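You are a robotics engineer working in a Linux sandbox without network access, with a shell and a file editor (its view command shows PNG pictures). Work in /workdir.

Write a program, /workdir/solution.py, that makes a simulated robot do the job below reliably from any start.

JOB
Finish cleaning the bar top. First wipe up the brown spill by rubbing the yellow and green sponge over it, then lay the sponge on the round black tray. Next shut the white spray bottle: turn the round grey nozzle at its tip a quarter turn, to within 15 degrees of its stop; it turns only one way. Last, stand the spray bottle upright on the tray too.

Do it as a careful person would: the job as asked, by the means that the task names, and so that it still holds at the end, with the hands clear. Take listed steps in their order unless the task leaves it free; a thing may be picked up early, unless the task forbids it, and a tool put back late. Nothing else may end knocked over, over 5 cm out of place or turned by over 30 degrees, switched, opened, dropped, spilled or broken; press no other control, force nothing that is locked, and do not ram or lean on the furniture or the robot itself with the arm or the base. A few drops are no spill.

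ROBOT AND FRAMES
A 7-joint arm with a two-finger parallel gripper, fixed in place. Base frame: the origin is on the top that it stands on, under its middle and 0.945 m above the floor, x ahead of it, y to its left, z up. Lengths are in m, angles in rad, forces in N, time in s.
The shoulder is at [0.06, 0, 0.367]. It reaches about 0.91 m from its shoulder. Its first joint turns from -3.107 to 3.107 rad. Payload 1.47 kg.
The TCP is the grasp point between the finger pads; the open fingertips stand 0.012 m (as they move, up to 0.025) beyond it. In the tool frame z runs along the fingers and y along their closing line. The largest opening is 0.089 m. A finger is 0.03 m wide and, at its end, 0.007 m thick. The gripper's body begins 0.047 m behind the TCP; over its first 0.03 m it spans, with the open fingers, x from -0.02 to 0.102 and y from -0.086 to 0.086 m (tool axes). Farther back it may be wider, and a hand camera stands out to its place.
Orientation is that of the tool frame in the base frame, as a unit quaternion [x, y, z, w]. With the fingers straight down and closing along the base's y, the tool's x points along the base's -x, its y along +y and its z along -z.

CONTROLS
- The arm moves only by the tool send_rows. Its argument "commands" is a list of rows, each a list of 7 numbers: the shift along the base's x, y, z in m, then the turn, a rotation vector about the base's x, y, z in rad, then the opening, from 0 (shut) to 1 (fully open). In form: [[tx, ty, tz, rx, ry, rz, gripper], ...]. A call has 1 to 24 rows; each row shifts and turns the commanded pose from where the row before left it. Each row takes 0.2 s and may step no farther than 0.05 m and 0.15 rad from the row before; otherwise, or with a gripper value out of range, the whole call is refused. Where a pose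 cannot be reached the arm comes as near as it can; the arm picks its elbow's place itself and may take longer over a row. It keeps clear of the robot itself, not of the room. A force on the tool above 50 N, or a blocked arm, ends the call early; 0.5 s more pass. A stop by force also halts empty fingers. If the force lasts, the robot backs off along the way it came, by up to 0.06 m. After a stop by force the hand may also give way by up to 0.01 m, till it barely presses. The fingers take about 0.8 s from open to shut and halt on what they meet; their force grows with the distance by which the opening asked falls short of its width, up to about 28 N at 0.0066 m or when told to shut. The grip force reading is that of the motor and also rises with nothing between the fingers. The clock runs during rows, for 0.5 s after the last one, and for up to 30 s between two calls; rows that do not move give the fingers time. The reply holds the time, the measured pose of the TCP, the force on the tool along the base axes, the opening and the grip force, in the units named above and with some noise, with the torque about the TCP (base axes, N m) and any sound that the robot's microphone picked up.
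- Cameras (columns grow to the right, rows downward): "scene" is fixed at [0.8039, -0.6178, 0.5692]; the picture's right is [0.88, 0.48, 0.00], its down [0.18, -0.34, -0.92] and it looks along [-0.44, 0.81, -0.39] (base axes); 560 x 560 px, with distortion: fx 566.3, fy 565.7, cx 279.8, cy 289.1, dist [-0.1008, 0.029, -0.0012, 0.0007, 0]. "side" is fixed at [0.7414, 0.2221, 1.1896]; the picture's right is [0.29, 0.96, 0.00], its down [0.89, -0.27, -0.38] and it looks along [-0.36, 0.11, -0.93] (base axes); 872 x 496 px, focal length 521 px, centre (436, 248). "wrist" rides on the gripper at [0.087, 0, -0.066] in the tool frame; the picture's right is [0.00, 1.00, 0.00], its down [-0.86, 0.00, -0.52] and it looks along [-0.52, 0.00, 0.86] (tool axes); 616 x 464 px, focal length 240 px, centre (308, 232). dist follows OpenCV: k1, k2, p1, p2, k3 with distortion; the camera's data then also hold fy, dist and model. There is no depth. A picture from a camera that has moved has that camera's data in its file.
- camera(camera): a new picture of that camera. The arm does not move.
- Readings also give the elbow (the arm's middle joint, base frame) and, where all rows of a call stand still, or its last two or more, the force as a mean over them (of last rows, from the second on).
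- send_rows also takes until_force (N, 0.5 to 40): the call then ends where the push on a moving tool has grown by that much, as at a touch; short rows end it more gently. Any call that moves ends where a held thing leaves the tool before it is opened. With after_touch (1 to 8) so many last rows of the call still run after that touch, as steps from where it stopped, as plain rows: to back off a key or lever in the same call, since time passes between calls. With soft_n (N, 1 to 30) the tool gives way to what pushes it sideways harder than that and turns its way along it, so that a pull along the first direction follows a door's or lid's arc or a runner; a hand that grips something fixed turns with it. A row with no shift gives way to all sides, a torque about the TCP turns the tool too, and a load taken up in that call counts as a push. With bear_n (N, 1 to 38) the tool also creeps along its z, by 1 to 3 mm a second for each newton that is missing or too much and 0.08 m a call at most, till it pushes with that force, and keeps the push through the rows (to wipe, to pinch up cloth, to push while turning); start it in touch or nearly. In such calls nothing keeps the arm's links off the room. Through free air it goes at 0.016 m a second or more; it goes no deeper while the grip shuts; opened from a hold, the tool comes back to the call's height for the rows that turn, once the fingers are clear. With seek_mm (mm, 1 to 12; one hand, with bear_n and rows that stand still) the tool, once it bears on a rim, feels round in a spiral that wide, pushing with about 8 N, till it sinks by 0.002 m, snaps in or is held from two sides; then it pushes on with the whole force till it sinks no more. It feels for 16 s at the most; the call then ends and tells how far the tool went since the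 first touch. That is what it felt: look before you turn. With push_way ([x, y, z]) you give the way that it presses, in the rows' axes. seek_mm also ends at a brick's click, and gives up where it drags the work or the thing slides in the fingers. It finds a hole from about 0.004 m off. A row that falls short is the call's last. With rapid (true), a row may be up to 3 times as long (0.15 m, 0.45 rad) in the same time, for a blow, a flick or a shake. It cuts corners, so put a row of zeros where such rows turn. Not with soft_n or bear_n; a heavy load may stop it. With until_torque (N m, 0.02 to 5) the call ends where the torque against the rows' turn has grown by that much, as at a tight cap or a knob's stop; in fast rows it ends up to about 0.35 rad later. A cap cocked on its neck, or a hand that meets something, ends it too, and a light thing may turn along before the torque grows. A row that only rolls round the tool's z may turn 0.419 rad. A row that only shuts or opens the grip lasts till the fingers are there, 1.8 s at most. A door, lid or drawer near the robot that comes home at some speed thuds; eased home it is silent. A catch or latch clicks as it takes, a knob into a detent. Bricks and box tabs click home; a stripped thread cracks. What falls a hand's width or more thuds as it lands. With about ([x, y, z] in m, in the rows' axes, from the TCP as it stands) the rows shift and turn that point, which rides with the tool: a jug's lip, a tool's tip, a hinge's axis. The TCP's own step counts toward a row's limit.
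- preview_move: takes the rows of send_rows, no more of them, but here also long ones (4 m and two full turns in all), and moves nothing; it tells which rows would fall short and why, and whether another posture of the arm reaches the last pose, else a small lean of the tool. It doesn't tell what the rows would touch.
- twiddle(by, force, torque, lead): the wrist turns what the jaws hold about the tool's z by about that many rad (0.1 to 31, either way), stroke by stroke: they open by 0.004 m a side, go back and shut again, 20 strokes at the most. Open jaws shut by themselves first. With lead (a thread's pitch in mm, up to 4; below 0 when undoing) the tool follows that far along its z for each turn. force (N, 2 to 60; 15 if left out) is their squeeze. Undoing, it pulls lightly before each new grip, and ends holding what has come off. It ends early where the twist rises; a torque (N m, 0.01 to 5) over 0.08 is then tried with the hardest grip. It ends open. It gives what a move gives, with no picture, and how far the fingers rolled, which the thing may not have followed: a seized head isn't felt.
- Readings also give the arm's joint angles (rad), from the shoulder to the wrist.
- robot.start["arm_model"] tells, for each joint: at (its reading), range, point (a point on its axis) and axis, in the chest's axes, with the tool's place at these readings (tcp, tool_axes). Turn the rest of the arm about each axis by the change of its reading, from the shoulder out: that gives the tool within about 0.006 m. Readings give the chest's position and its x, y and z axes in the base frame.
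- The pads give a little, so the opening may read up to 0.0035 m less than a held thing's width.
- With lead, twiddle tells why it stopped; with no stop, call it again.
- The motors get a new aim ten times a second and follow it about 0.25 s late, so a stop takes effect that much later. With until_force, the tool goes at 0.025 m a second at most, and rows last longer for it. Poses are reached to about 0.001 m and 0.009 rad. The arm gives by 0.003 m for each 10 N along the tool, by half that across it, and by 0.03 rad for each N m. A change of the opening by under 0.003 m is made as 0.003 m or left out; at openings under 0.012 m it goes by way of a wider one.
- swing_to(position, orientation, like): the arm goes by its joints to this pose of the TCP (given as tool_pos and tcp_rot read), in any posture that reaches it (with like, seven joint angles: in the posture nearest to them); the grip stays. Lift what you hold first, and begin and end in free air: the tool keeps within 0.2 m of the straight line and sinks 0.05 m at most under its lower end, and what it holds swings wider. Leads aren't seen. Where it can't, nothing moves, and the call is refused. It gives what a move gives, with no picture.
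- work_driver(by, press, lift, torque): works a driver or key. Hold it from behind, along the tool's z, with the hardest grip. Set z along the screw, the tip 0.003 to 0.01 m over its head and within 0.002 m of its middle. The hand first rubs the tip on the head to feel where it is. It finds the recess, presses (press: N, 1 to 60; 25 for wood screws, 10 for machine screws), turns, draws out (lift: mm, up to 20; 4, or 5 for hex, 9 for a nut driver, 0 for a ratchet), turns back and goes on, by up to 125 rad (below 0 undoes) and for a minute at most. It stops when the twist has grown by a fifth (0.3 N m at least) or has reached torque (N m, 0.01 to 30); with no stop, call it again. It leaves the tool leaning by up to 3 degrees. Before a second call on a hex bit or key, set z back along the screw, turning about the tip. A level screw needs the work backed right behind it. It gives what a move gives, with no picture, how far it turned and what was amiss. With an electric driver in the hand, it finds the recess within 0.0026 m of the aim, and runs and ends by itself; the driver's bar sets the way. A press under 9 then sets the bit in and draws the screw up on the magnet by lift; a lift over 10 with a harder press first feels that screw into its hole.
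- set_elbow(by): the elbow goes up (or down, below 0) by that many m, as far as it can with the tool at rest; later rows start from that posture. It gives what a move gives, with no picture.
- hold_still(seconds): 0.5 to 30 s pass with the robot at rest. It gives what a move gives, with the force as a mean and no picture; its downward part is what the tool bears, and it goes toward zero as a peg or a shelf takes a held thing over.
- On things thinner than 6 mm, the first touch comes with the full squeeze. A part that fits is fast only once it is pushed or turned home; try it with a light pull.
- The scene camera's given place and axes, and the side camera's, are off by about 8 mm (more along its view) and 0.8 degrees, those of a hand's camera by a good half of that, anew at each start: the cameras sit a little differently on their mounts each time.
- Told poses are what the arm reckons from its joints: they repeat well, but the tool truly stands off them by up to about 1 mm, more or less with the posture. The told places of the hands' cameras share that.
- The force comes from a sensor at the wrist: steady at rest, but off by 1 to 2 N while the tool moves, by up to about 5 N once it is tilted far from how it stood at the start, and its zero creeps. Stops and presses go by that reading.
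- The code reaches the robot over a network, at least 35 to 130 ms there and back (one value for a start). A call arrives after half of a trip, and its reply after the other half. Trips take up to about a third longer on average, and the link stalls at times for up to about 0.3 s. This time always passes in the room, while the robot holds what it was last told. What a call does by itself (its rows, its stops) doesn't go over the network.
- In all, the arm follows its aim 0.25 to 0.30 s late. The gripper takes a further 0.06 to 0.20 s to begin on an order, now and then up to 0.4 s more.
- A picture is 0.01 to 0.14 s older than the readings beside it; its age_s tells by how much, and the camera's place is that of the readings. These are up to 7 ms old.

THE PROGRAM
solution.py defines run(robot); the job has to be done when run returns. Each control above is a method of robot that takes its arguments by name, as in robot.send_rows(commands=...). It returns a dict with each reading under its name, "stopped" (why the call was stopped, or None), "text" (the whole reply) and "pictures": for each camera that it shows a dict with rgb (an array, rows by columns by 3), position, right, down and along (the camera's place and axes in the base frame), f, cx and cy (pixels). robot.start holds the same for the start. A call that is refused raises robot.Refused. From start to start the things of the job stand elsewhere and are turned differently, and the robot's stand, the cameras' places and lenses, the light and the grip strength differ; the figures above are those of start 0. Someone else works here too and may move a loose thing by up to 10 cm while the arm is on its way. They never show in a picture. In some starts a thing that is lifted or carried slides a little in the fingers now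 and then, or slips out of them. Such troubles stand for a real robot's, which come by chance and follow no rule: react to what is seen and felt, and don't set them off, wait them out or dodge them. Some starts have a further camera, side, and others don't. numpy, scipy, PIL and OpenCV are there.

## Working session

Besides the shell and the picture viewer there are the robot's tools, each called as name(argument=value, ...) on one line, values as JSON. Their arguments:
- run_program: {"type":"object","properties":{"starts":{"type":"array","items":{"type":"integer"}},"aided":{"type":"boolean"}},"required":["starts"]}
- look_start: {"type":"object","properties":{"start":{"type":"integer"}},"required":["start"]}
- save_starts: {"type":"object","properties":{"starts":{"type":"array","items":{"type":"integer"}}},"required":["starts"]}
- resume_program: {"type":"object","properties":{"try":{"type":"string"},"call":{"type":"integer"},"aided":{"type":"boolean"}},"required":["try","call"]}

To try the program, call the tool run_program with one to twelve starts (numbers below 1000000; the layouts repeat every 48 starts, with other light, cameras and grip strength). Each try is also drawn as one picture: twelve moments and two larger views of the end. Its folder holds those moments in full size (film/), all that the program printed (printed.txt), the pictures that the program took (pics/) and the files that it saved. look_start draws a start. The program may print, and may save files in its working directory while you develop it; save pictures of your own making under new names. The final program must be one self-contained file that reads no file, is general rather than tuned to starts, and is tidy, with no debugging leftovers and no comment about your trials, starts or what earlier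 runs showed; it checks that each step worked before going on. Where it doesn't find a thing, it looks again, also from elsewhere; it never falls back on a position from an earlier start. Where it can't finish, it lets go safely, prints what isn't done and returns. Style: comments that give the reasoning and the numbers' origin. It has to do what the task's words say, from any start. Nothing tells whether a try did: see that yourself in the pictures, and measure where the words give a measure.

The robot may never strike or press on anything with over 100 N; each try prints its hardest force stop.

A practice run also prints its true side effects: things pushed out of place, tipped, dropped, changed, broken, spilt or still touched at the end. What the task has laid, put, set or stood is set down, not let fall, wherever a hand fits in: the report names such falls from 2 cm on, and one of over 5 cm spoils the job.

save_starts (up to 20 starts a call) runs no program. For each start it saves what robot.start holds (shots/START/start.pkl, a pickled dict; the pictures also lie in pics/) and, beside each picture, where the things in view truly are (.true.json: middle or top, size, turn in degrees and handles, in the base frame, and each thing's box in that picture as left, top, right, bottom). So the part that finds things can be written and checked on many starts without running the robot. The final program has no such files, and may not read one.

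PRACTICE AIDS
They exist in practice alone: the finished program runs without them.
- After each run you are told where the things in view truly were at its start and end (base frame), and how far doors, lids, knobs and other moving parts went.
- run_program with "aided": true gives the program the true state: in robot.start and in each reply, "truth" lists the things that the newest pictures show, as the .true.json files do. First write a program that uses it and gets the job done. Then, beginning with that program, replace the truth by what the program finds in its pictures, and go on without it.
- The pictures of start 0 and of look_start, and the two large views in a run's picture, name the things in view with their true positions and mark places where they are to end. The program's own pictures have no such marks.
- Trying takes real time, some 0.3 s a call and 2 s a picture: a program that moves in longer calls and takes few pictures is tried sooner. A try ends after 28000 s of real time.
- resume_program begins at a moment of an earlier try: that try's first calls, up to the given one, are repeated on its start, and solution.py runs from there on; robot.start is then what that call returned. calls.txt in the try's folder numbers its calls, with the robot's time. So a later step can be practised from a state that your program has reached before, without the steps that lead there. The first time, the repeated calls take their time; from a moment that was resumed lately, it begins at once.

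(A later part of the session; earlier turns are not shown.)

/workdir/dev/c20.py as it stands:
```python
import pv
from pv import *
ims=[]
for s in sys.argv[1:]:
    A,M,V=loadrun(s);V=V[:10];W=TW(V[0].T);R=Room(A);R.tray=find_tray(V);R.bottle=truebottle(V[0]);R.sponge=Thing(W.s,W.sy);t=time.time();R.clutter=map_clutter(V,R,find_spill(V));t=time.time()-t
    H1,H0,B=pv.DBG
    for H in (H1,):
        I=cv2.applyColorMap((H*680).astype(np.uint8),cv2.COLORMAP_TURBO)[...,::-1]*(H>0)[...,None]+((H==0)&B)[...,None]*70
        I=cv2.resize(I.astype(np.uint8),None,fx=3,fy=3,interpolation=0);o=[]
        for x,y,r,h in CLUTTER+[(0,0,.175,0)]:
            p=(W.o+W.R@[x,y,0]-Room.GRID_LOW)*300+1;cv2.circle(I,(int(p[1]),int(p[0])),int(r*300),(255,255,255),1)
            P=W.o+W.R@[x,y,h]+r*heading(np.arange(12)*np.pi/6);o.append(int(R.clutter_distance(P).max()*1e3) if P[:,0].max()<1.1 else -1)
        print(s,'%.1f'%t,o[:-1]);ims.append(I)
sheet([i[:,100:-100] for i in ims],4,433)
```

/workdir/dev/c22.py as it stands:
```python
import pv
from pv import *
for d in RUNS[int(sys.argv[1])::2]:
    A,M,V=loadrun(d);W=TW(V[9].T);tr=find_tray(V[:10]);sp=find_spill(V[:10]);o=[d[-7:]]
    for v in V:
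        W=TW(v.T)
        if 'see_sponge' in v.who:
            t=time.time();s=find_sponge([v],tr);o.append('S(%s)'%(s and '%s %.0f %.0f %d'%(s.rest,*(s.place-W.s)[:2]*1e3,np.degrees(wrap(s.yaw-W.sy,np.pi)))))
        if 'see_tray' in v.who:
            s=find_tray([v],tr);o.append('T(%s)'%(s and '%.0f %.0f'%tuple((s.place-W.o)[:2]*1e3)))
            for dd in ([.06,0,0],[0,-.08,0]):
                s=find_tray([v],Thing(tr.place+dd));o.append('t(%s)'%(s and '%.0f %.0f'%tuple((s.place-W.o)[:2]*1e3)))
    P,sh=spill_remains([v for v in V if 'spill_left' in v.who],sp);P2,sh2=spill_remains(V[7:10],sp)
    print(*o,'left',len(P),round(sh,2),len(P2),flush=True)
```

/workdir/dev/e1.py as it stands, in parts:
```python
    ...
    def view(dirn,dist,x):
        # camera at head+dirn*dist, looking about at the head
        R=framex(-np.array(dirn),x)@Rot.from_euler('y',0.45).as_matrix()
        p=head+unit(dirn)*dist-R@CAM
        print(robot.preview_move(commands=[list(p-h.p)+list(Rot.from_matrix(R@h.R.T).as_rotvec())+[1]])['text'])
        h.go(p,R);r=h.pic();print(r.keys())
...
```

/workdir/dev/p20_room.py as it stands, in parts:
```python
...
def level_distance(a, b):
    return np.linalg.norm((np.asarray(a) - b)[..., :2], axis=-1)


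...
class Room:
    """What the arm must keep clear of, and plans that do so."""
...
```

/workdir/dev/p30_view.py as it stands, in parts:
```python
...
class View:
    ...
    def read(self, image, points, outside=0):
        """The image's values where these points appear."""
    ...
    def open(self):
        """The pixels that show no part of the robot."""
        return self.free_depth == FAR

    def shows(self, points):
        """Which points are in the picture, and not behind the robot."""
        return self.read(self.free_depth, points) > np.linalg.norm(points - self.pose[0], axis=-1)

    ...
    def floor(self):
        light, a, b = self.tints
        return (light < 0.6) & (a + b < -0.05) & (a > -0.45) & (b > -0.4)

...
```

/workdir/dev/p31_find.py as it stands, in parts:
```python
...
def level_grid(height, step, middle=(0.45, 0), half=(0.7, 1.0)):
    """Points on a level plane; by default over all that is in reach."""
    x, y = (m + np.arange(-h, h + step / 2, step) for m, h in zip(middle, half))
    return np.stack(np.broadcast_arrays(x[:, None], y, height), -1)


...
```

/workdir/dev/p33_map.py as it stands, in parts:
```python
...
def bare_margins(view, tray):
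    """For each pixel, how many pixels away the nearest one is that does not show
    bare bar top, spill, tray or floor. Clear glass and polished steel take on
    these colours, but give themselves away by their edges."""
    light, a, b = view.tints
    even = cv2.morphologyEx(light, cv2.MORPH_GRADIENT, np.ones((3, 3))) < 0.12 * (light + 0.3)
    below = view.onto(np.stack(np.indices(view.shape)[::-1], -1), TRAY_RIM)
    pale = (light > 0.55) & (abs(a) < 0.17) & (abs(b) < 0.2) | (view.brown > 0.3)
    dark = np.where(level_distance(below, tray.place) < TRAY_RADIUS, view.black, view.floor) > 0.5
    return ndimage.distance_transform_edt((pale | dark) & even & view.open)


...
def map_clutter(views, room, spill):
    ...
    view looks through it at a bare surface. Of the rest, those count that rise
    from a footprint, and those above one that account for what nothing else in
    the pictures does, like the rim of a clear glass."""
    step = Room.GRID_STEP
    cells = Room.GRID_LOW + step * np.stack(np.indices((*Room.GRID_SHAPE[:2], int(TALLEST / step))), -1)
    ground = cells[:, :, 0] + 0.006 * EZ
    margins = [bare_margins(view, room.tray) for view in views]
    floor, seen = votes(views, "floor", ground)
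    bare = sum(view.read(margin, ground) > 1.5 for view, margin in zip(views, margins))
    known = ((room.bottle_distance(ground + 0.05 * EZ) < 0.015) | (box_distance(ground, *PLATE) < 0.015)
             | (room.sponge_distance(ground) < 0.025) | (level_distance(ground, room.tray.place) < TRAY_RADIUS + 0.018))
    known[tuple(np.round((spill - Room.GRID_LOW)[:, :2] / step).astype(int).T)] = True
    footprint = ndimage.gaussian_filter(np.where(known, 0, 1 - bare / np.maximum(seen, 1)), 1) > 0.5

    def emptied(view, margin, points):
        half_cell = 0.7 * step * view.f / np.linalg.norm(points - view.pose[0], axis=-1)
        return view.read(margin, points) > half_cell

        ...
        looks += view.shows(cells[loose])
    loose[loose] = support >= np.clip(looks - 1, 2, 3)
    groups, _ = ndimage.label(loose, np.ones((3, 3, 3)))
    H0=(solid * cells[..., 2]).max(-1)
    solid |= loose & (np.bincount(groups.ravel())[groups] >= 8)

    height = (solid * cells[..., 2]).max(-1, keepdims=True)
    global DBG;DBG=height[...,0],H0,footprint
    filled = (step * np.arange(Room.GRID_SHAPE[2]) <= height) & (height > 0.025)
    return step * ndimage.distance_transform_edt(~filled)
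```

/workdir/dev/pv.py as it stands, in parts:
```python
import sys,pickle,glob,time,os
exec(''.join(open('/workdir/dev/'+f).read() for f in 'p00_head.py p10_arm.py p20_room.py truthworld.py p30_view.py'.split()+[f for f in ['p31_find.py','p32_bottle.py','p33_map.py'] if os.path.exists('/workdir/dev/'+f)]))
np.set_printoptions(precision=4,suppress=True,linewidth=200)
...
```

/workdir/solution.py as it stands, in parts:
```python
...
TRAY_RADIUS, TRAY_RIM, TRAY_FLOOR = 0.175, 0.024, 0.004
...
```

View /workdir/dev/v.png

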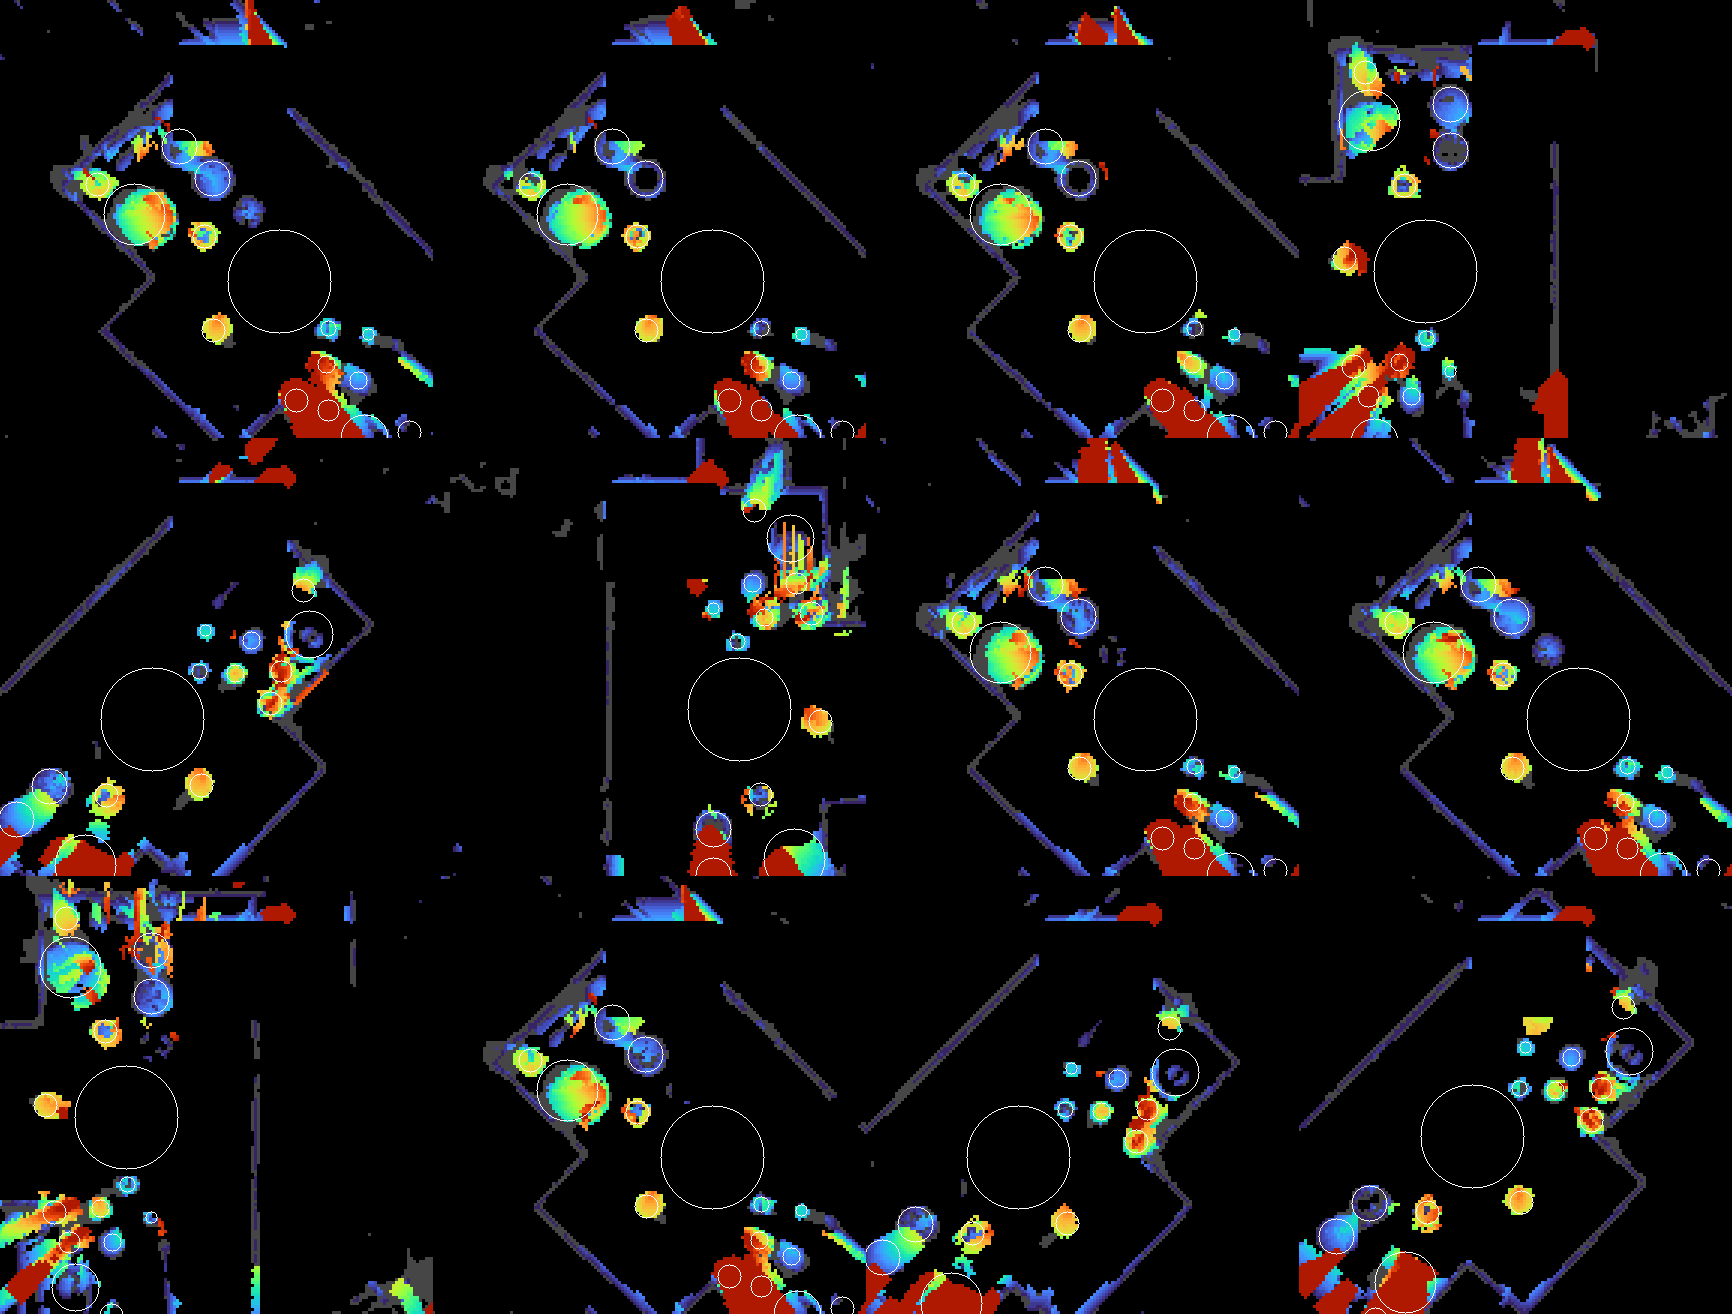

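```bash
cd /workdir/dev; python3 - <<'E'
s=open('p33_map.py').read()
s=s.replace("""    dark = np.where(level_distance(below, tray.place) < TRAY_RADIUS, view.black, view.floor) > 0.5
    return ndimage.distance_transform_edt((pale | dark) & even & view.open)""","""    black_behind = (level_distance(below, tray.place) < TRAY_RADIUS) | ~view.open
    dark = black_behind & (view.black > 0.5) | view.floor
    return ndimage.distance_transform_edt((pale | dark) & even)""")
s=s.replace("bare bar top, spill, tray or floor.","bare bar top, spill, tray, floor or robot.")
s=s.replace("bare = sum(view.read(margin, ground) > 1.5 for","bare = sum((view.read(margin, ground) > 1.5) & view.shows(ground) for")
s=s.replace("return view.read(margin, points) > half_cell","return (view.read(margin, points) > half_cell) & view.shows(points)")
s=s.replace("    filled = (step * np.arange(Room.GRID_SHAPE[2]) <= height) & (height > 0.025)","    # Pale tops come out up to 0.02 m too low. What is lower than the sponge is left out.\n    filled = (step * np.arange(Room.GRID_SHAPE[2]) <= height + 0.021) & (height > 0.035)")
open('p33_map.py','w').write(s)
s=open('p31_find.py').read()
s=s.replace("for m, h in zip(middle, half))","for m, h in zip(middle[:2], half))")
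open('p31_find.py','w').write(s)
E
export OMP_NUM_THREADS=1; python3 c22.py 0 > o0.txt & python3 c22.py 1 > o1.txt; wait; cat o0.txt o1.txt;  python3 c20.py 0 2 54 83 52 53 86 56 3 1 55 57
```

```text
_start0 S(flat -0 -2 0) T(2 -4) t(2 -4) t(2 -4) S(flat -1 1 0) T(None) t(None) t(None) left 0 0.96 2129
_start2 S(None) S(None) S(flat -1 1 0) T(2 0) t(2 0) t(2 0) S(flat 0 3 -1) T(None) t(None) t(None) left 0 1.0 2094
start52 S(flat 1 -1 0) T(2 4) t(2 4) t(2 4) S(flat 0 -2 0) T(None) t(None) t(None) left 0 1.0 2027
start54 S(flat 2 0 0) S(flat 1 0 0) S(flat 2 -0 3) S(flat 2 -1 2) S(flat 1 -1 0) T(2 0) t(2 0) t(2 0) S(flat 2 0 0) T(None) t(None) t(None) left 0 1.0 2100
start56 S(flat 1 2 -2) S(flat -1 1 -4) S(None) S(None) S(None) S(flat 2 -1 -2) S(flat 1 -2 0) T(2 0) t(2 0) t(2 0) S(flat -0 -3 0) T(None) t(None) t(None) left 0 0.99 2084
start61 S(flat 2 -0 1) S(flat 1 -1 0) S(flat 2 -1 0) T(2 0) t(2 0) t(2 0) S(flat 1 -2 0) T(None) t(None) t(None) left 0 0.94 2099
start67 S(None) S(None) S(None) S(None) S(flat 1 -2 0) T(2 -4) t(2 -4) t(2 -4) S(flat -0 3 0) T(-2 -4) t(2 0) t(-2 -4) left 0 1.0 2088
start83 S(flat 0 -1 3) S(flat 2 -1 0) S(flat -1 0 0) T(-2 0) t(-2 0) t(-2 0) S(flat 2 -0 0) T(None) t(None) t(None) left 0 0.99 2028
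_start1 S(flat 0 3 0) S(flat -1 3 0) S(flat -1 1 0) T(2 0) t(2 0) t(2 0) S(flat -1 2 0) T(None) t(None) t(None) left 0 0.96 2157
_start3 S(flat -2 -0 0) T(-2 0) t(-2 0) t(-6 0) S(flat 1 -1 0) T(None) t(None) t(None) left 0 1.0 2073
start53 S(flat 1 -2 0) T(2 0) t(2 0) t(2 0) S(flat 3 -1 0) T(None) t(None) t(None) left 0 1.0 2105
start55 S(None) S(None) S(flat 0 -1 0) T(2 0) t(2 0) t(2 0) S(flat 0 -3 0) T(None) t(None) t(None) left 0 1.0 2118
start57 S(None) S(flat 3 8 54) S(flat -0 1 0) T(0 1) t(0 1) t(0 1) S(flat 2 1 0) T(None) t(None) t(None) left 0 1.0 2005
start64 S(flat 2 1 0) T(2 0) t(2 0) t(2 0) S(flat 0 1 0) T(2 0) t(18 0) t(6 0) left 0 0.94 2408
start70 S(flat 2 2 -3) S(flat -4 14 -74) S(flat -1 -2 0) T(2 -4) t(10 -28) t(10 -32) S(flat 1 2 0) T(None) t(None) t(None) left 0 0.98 2019
start86 S(flat -1 2 0) S(flat 1 2 0) S(flat -0 0 0) T(2 -4) t(2 -4) t(2 -4) S(flat 0 0 0) T(None) t(None) t(None) left 0 0.98 2068
0 2.8 [9, 12, 6, 8, 7, -1, 0, 25, 48, 50, 29, 18, -1, -1]
2 2.5 [8, 13, 43, 1, 7, -1, 7, 50, 48, 49, 29, 18, -1, -1]
54 2.7 [8, 13, 41, 10, 7, -1, 2, 41, 48, 48, 38, 18, -1, -1]
83 2.9 [5, 0, 7, 14, 2, 13, 25, 61, 32, 42, 31, 15, -1, -1]
52 3.1 [7, 16, 17, 2, 10, 26, 34, 30, 19, -1, -1, 14, 44, 72]
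53 2.8 [28, 10, 9, 2, 4, 41, 46, 33, -1, -1, -1, 17, 53, 57]
86 2.8 [5, 14, 20, 8, 3, -1, 0, 25, 48, 53, 29, 15, -1, -1]
56 2.8 [19, 14, 3, 8, 4, -1, 0, 14, 48, 48, 31, 15, -1, -1]
3 2.8 [5, 10, 9, 17, 2, 29, 24, 43, 11, 40, 19, 21, -1, -1]
1 2.7 [5, 12, 12, 6, 3, -1, 0, 43, 48, 47, 25, 15, -1, -1]
55 2.5 [7, 16, 17, 7, 12, 23, 34, 48, 26, -1, -1, 15, 44, 83]
57 2.6 [4, 26, 8, 5, 0, 27, 30, 55, 25, -1, -1, 18, 41, 84]
```

View /workdir/dev/v.png

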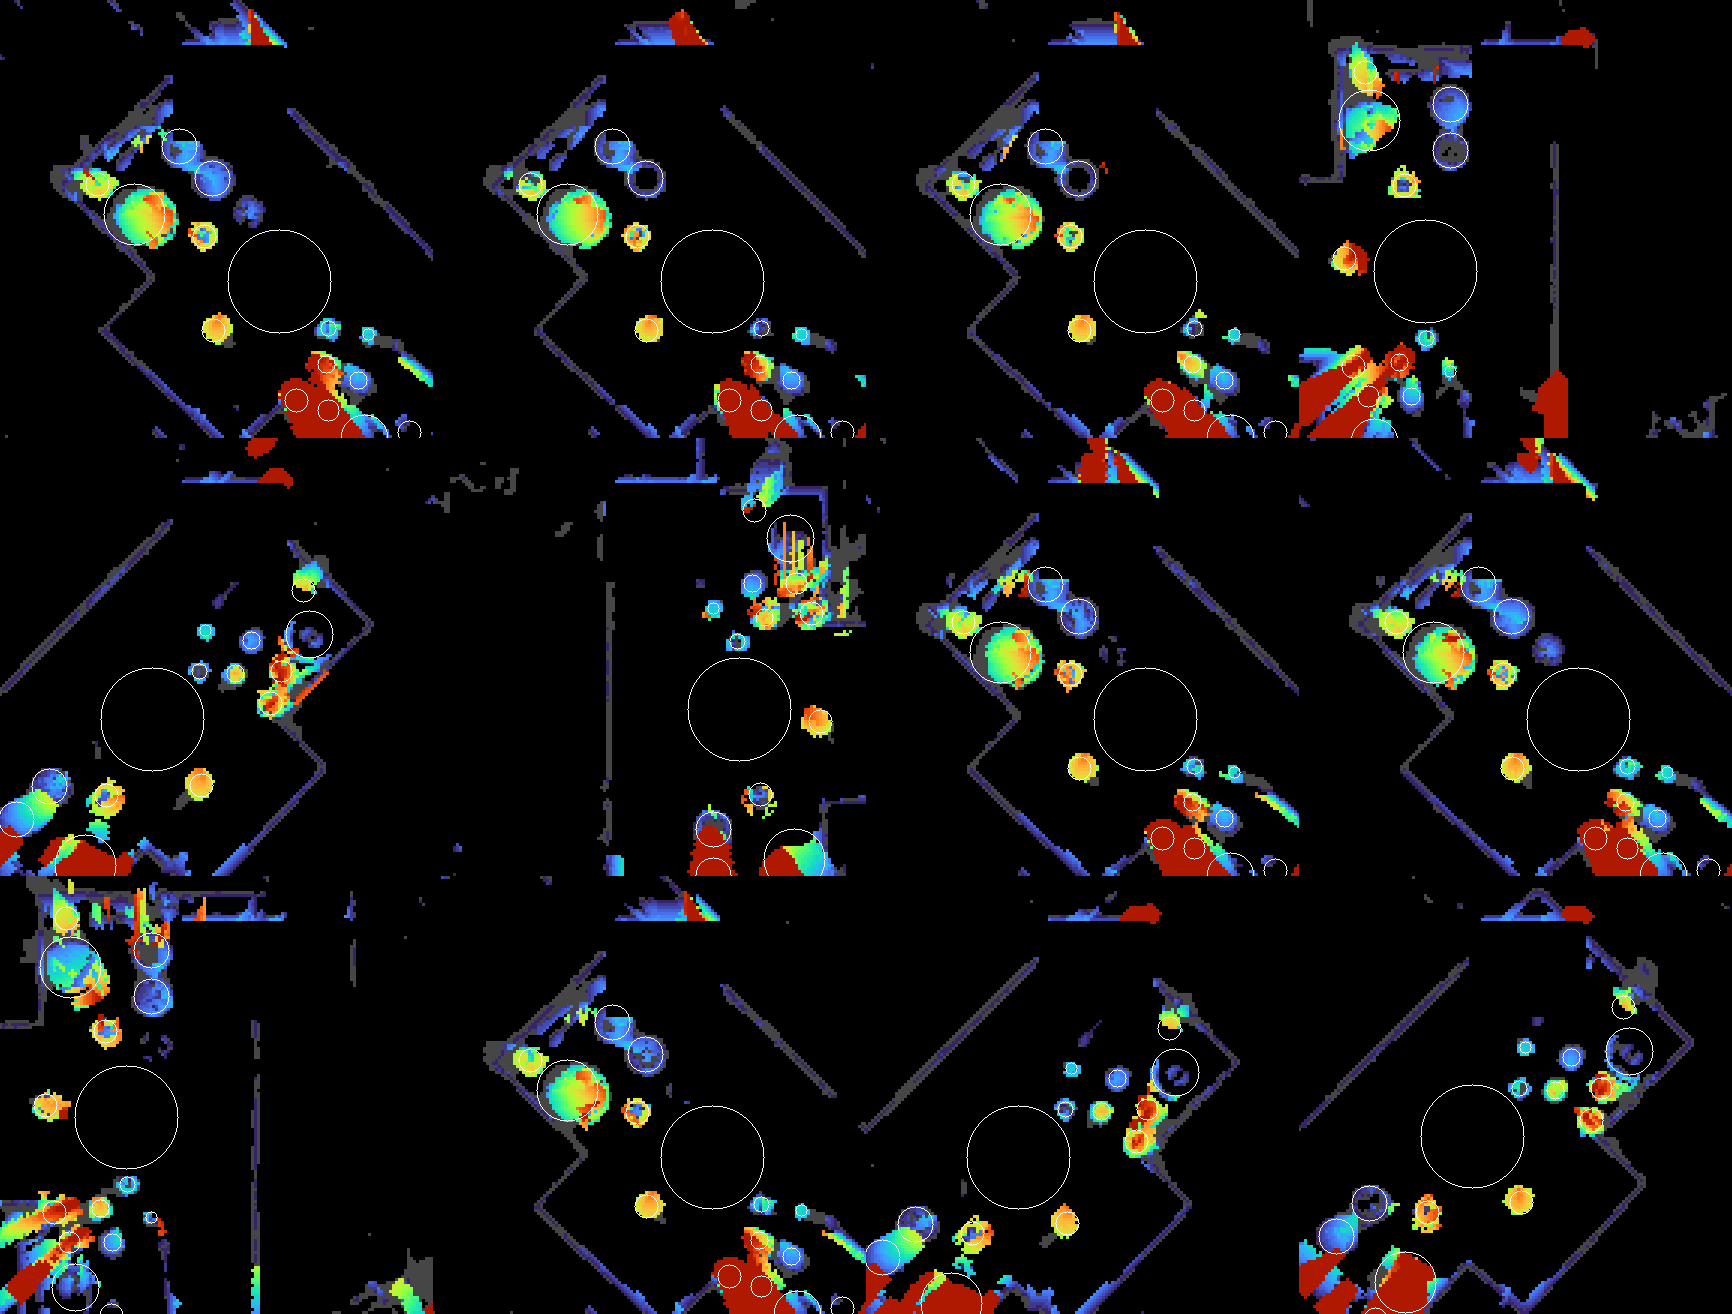

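```bash
cd /workdir/dev; wc -l p*.py spy.py; cat p00_head.py p10_arm.py
```

```text
   10 p00_head.py
  179 p10_arm.py
  226 p20_room.py
  247 p30_view.py
  136 p31_find.py
  175 p32_bottle.py
   72 p33_map.py
  127 p40_hand.py
  564 p50_job.py
   26 pv.py
   40 spy.py
 1802 total
from functools import cached_property
from itertools import combinations, product
from typing import NamedTuple

import cv2
import numpy as np
from scipy import ndimage, optimize
from scipy.spatial import ConvexHull
from scipy.spatial.transform import Rotation

# ---------------------------------------------------------------- geometry

EX, EY, EZ = np.eye(3)


def unit(v):
    v = np.asarray(v, float)
    return v / np.linalg.norm(v, axis=-1, keepdims=True)


def heading(angle):
    """Level unit vector at this angle from the base's x."""
    angle = np.asarray(angle, float)
    return np.stack([np.cos(angle), np.sin(angle), 0 * angle], -1)


def turn(axis, angle):
    """Rotation matrices about one axis, for one angle or an array of them."""
    x, y, z = unit(axis)
    k = np.array([[0, -z, y], [z, 0, -x], [-y, x, 0]])
    angle = np.asarray(angle, float)[..., None, None]
    return np.eye(3) + np.sin(angle) * k + (1 - np.cos(angle)) * (k @ k)


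def tool_frame(along, closing):
    """Tool orientation from the fingers' direction and their closing line."""
    z = unit(along)
    y = unit(closing - z * (z @ closing))
    return np.column_stack([np.cross(y, z), y, z])


def apply(rot, v):
    return (rot @ np.asarray(v)[..., None])[..., 0]


def transposed(rot):
    return np.swapaxes(rot, -1, -2)


def wrap(angle, period=2 * np.pi):
    return (angle + period / 2) % period - period / 2


# ---------------------------------------------------------------- the arm

# robot.start["arm_model"] turned back to all readings zero: the arm then points
# straight up and its joints turn about z, y, z, y, z, y, z.
UPPER_ARM = np.array([0.0525, 0, 0.293])     # shoulder to elbow
FOREARM = np.array([-0.0775, 0, 0.3425])     # elbow to wrist
WRIST_TO_TCP = np.array([-0.076, 0, 0.2467])
TOOL_AT_ZERO = np.diag([-1.0, -1.0, 1.0])
STRETCHED = 0.40                             # joint 4 with the elbow straight

# Balls (x, y, z, radius) round each link's outline as the fixed cameras see it,
# from the shoulder (links 2, 3), the elbow (4) or the wrist (5, 6).
LINK_BALLS = {
    2: [(0, .075, 0, .058), (0, .075, .06, .056), (0, .075, .115, .056), (0, 0, .115, .052)],
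    3: [(0, 0, .17, .052), (0, 0, .225, .052), (.02, .015, .27, .056), (.0525, .025, .293, .056)],
    4: [(0, -.075, 0, .056), (0, -.025, 0, .054), (-.04, -.075, .042, .054),
        (-.0775, -.07, .085, .052), (-.0775, -.015, .09, .054), (-.0775, 0, .14, .05)],
    5: [(0, 0, -.16, .05), (0, -.025, -.115, .048), (0, -.05, -.075, .046),
        (0, -.058, -.04, .044), (0, -.052, 0, .048)],
    6: [(0, .02, 0, .052), (-.04, .012, 0, .052), (-.076, 0, 0, .05), (-.076, 0, .045, .047),
        (-.076, 0, .09, .044)],
}
# The gripper's body and its camera, in the tool frame.
BODY_BALLS = [(0, .018, -.115, .04), (0, -.018, -.115, .04), (0, .025, -.078, .03),
              (0, -.025, -.078, .03), (.05, 0, -.105, .022),
              (.087, .008, -.076, .024), (.087, -.008, -.076, .024)]
MAX_GAP = 0.089
FINGER_WIDTH = 0.03


def fingertip(gap):
    """How far the tips stand beyond the TCP: each finger rides on a 0.055 m
    link, which gives the stated 0.012 m when open and 0.025 m near shut."""
    return np.sqrt(0.055 ** 2 - (0.0355 - (MAX_GAP - gap) / 2) ** 2) - 0.030


def hand_balls(gap):
    """Balls round the hand, in the tool frame, at this opening."""
    tip = fingertip(gap)
    balls = list(BODY_BALLS)
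    for side in (-1, 1):
        balls += [(x, side * (gap / 2 + .004), tip - back, .007)
                  for x in (-.009, .009) for back in (.006, .02, .034)]
        balls += [(0, side * (gap / 2 + .014), tip - .048, .018),
                  (0, side * (gap / 2 + .024), tip - .066, .02),
                  (0, side * (gap / 4 + .04), -.08, .02)]
    return np.array(balls)


class Arm:
    """Kinematics, for whole arrays of postures at once."""

    def __init__(self, start):
        self.shoulder = np.array(start["chest position"]) + start["arm_model"]["point"][1]
        self.low, self.high = np.array(start["arm_model"]["range"]).T

    def links(self, q):
        """Each link's orientation, a point on each joint's axis, and the TCP."""
        rots = [turn(EZ, q[..., 0])]
        for i in range(1, 7):
            rots.append(rots[-1] @ turn(EY if i % 2 else EZ, q[..., i]))
        shoulder = self.shoulder + 0 * q[..., :3]
        elbow = shoulder + rots[2] @ UPPER_ARM
        wrist = elbow + rots[3] @ FOREARM
        tcp = wrist + rots[5] @ WRIST_TO_TCP
        return rots, [shoulder, shoulder, shoulder, elbow, wrist, wrist, tcp]

    def pose(self, q):
        rots, points = self.links(np.asarray(q, float))
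        return points[6], rots[6] @ TOOL_AT_ZERO

    def balls(self, q, hand):
        """Centres and radii of all balls: the links' first, then those of `hand`."""
        rots, points = self.links(q)
        parts = [(rots[k - 1], points[k - 1], np.array(b)) for k, b in LINK_BALLS.items()]
        parts.append((rots[6] @ TOOL_AT_ZERO, points[6], hand))
        centres = [p[..., None, :] + b[:, :3] @ transposed(r) for r, p, b in parts]
        return np.concatenate(centres, -2), np.concatenate([b[:, 3] for _, _, b in parts])

    def slack(self, q):
        """Angle left to the nearest joint limit or to the straight elbow."""
        return np.minimum(np.minimum(q - self.low, self.high - q).min(-1), q[..., 3] - STRETCHED)

    def postures(self, pos, rot, count=48):
        """Postures for each of the poses, and the index of the pose of each.
        Joint 7 is sampled. It fixes the wrist, whose distance fixes joint 4;
        the elbow then swings round till axes 5 and 6 are square."""
        pos, rot = np.reshape(pos, (-1, 3)), np.reshape(rot, (-1, 3, 3))
        index = np.repeat(np.arange(len(pos)), count)
        q7 = np.tile(np.linspace(self.low[6], self.high[6], count + 2)[1:-1], len(pos))
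        r6 = rot[index] @ TOOL_AT_ZERO @ turn(EZ, -q7)
        reach = pos[index] - r6 @ WRIST_TO_TCP - self.shoulder
        a, b = np.linalg.norm(UPPER_ARM), np.linalg.norm(FOREARM)
        cosine = ((reach ** 2).sum(1) - a * a - b * b) / (2 * a * b)
        index, q7, r6, reach, cosine = (v[abs(cosine) < 1] for v in (index, q7, r6, reach, cosine))
        q4 = STRETCHED + np.arccos(cosine)
        bend = turn(EY, q4)
        own = unit(UPPER_ARM + bend @ FOREARM)
        own_up = np.cross(own, EY)
        line, axis5, axis6 = unit(reach), bend[:, :, 2], r6[:, :, 1]
        lean = (axis6 * line).sum(1)
        across = unit(axis6 - lean[:, None] * line)
        swing = -(axis5 * own).sum(1) * lean / ((axis5 * own_up).sum(1) * np.sqrt(1 - lean ** 2))
        found = []
        for side in (-1, 1):
            rest = side * np.sqrt(np.maximum(0, 1 - swing ** 2))
            up = swing[:, None] * across + rest[:, None] * np.cross(line, across)
            r3 = (np.stack([line, np.cross(up, line), up], -1)
                  @ np.stack([own, EY + 0 * own, own_up], -2))
            m = transposed(r3 @ bend) @ r6
            q5, q6 = np.arctan2(-m[:, 0, 1], m[:, 1, 1]), np.arctan2(-m[:, 2, 0], m[:, 2, 2])
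            for s in (-1, 1):
                found.append(np.column_stack([
                    np.arctan2(s * r3[:, 1, 2], s * r3[:, 0, 2]),
                    s * np.arccos(np.clip(r3[:, 2, 2], -1, 1)),
                    np.arctan2(s * r3[:, 2, 1], -s * r3[:, 2, 0]), q4, q5, q6, q7]))
        q, index = np.concatenate(found), np.tile(index, 4)
        good = np.tile(abs(swing) < 1, 4) & (self.slack(q) > 0)
        return q[good], index[good]

    def step(self, q, pos, rot, rounds=3):
        """Go on to a nearby pose with the least joint motion, as rows do.
        Gives the new postures and how far each falls short."""
        for last in [False] * rounds + [True]:
            rots, points = self.links(q)
            m = rot @ transposed(rots[6] @ TOOL_AT_ZERO)
            spin = np.stack([m[..., 2, 1] - m[..., 1, 2], m[..., 0, 2] - m[..., 2, 0],
                             m[..., 1, 0] - m[..., 0, 1]], -1) / 2
            miss = np.concatenate([pos - points[6], 0.3 * spin], -1)
            if last:
                return q, np.linalg.norm(miss, axis=-1)
            axes = np.stack([r[..., 1 if i % 2 else 2] for i, r in enumerate(rots)], -2)
            levers = points[6][..., None, :] - np.stack(points, -2)
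            jac = np.concatenate([np.cross(axes, levers), 0.3 * axes], -1)
            gram = transposed(jac) @ jac + 2e-5 * np.eye(6)
            q = q + np.clip((jac @ np.linalg.solve(gram, miss[..., None]))[..., 0], -0.4, 0.4)
```

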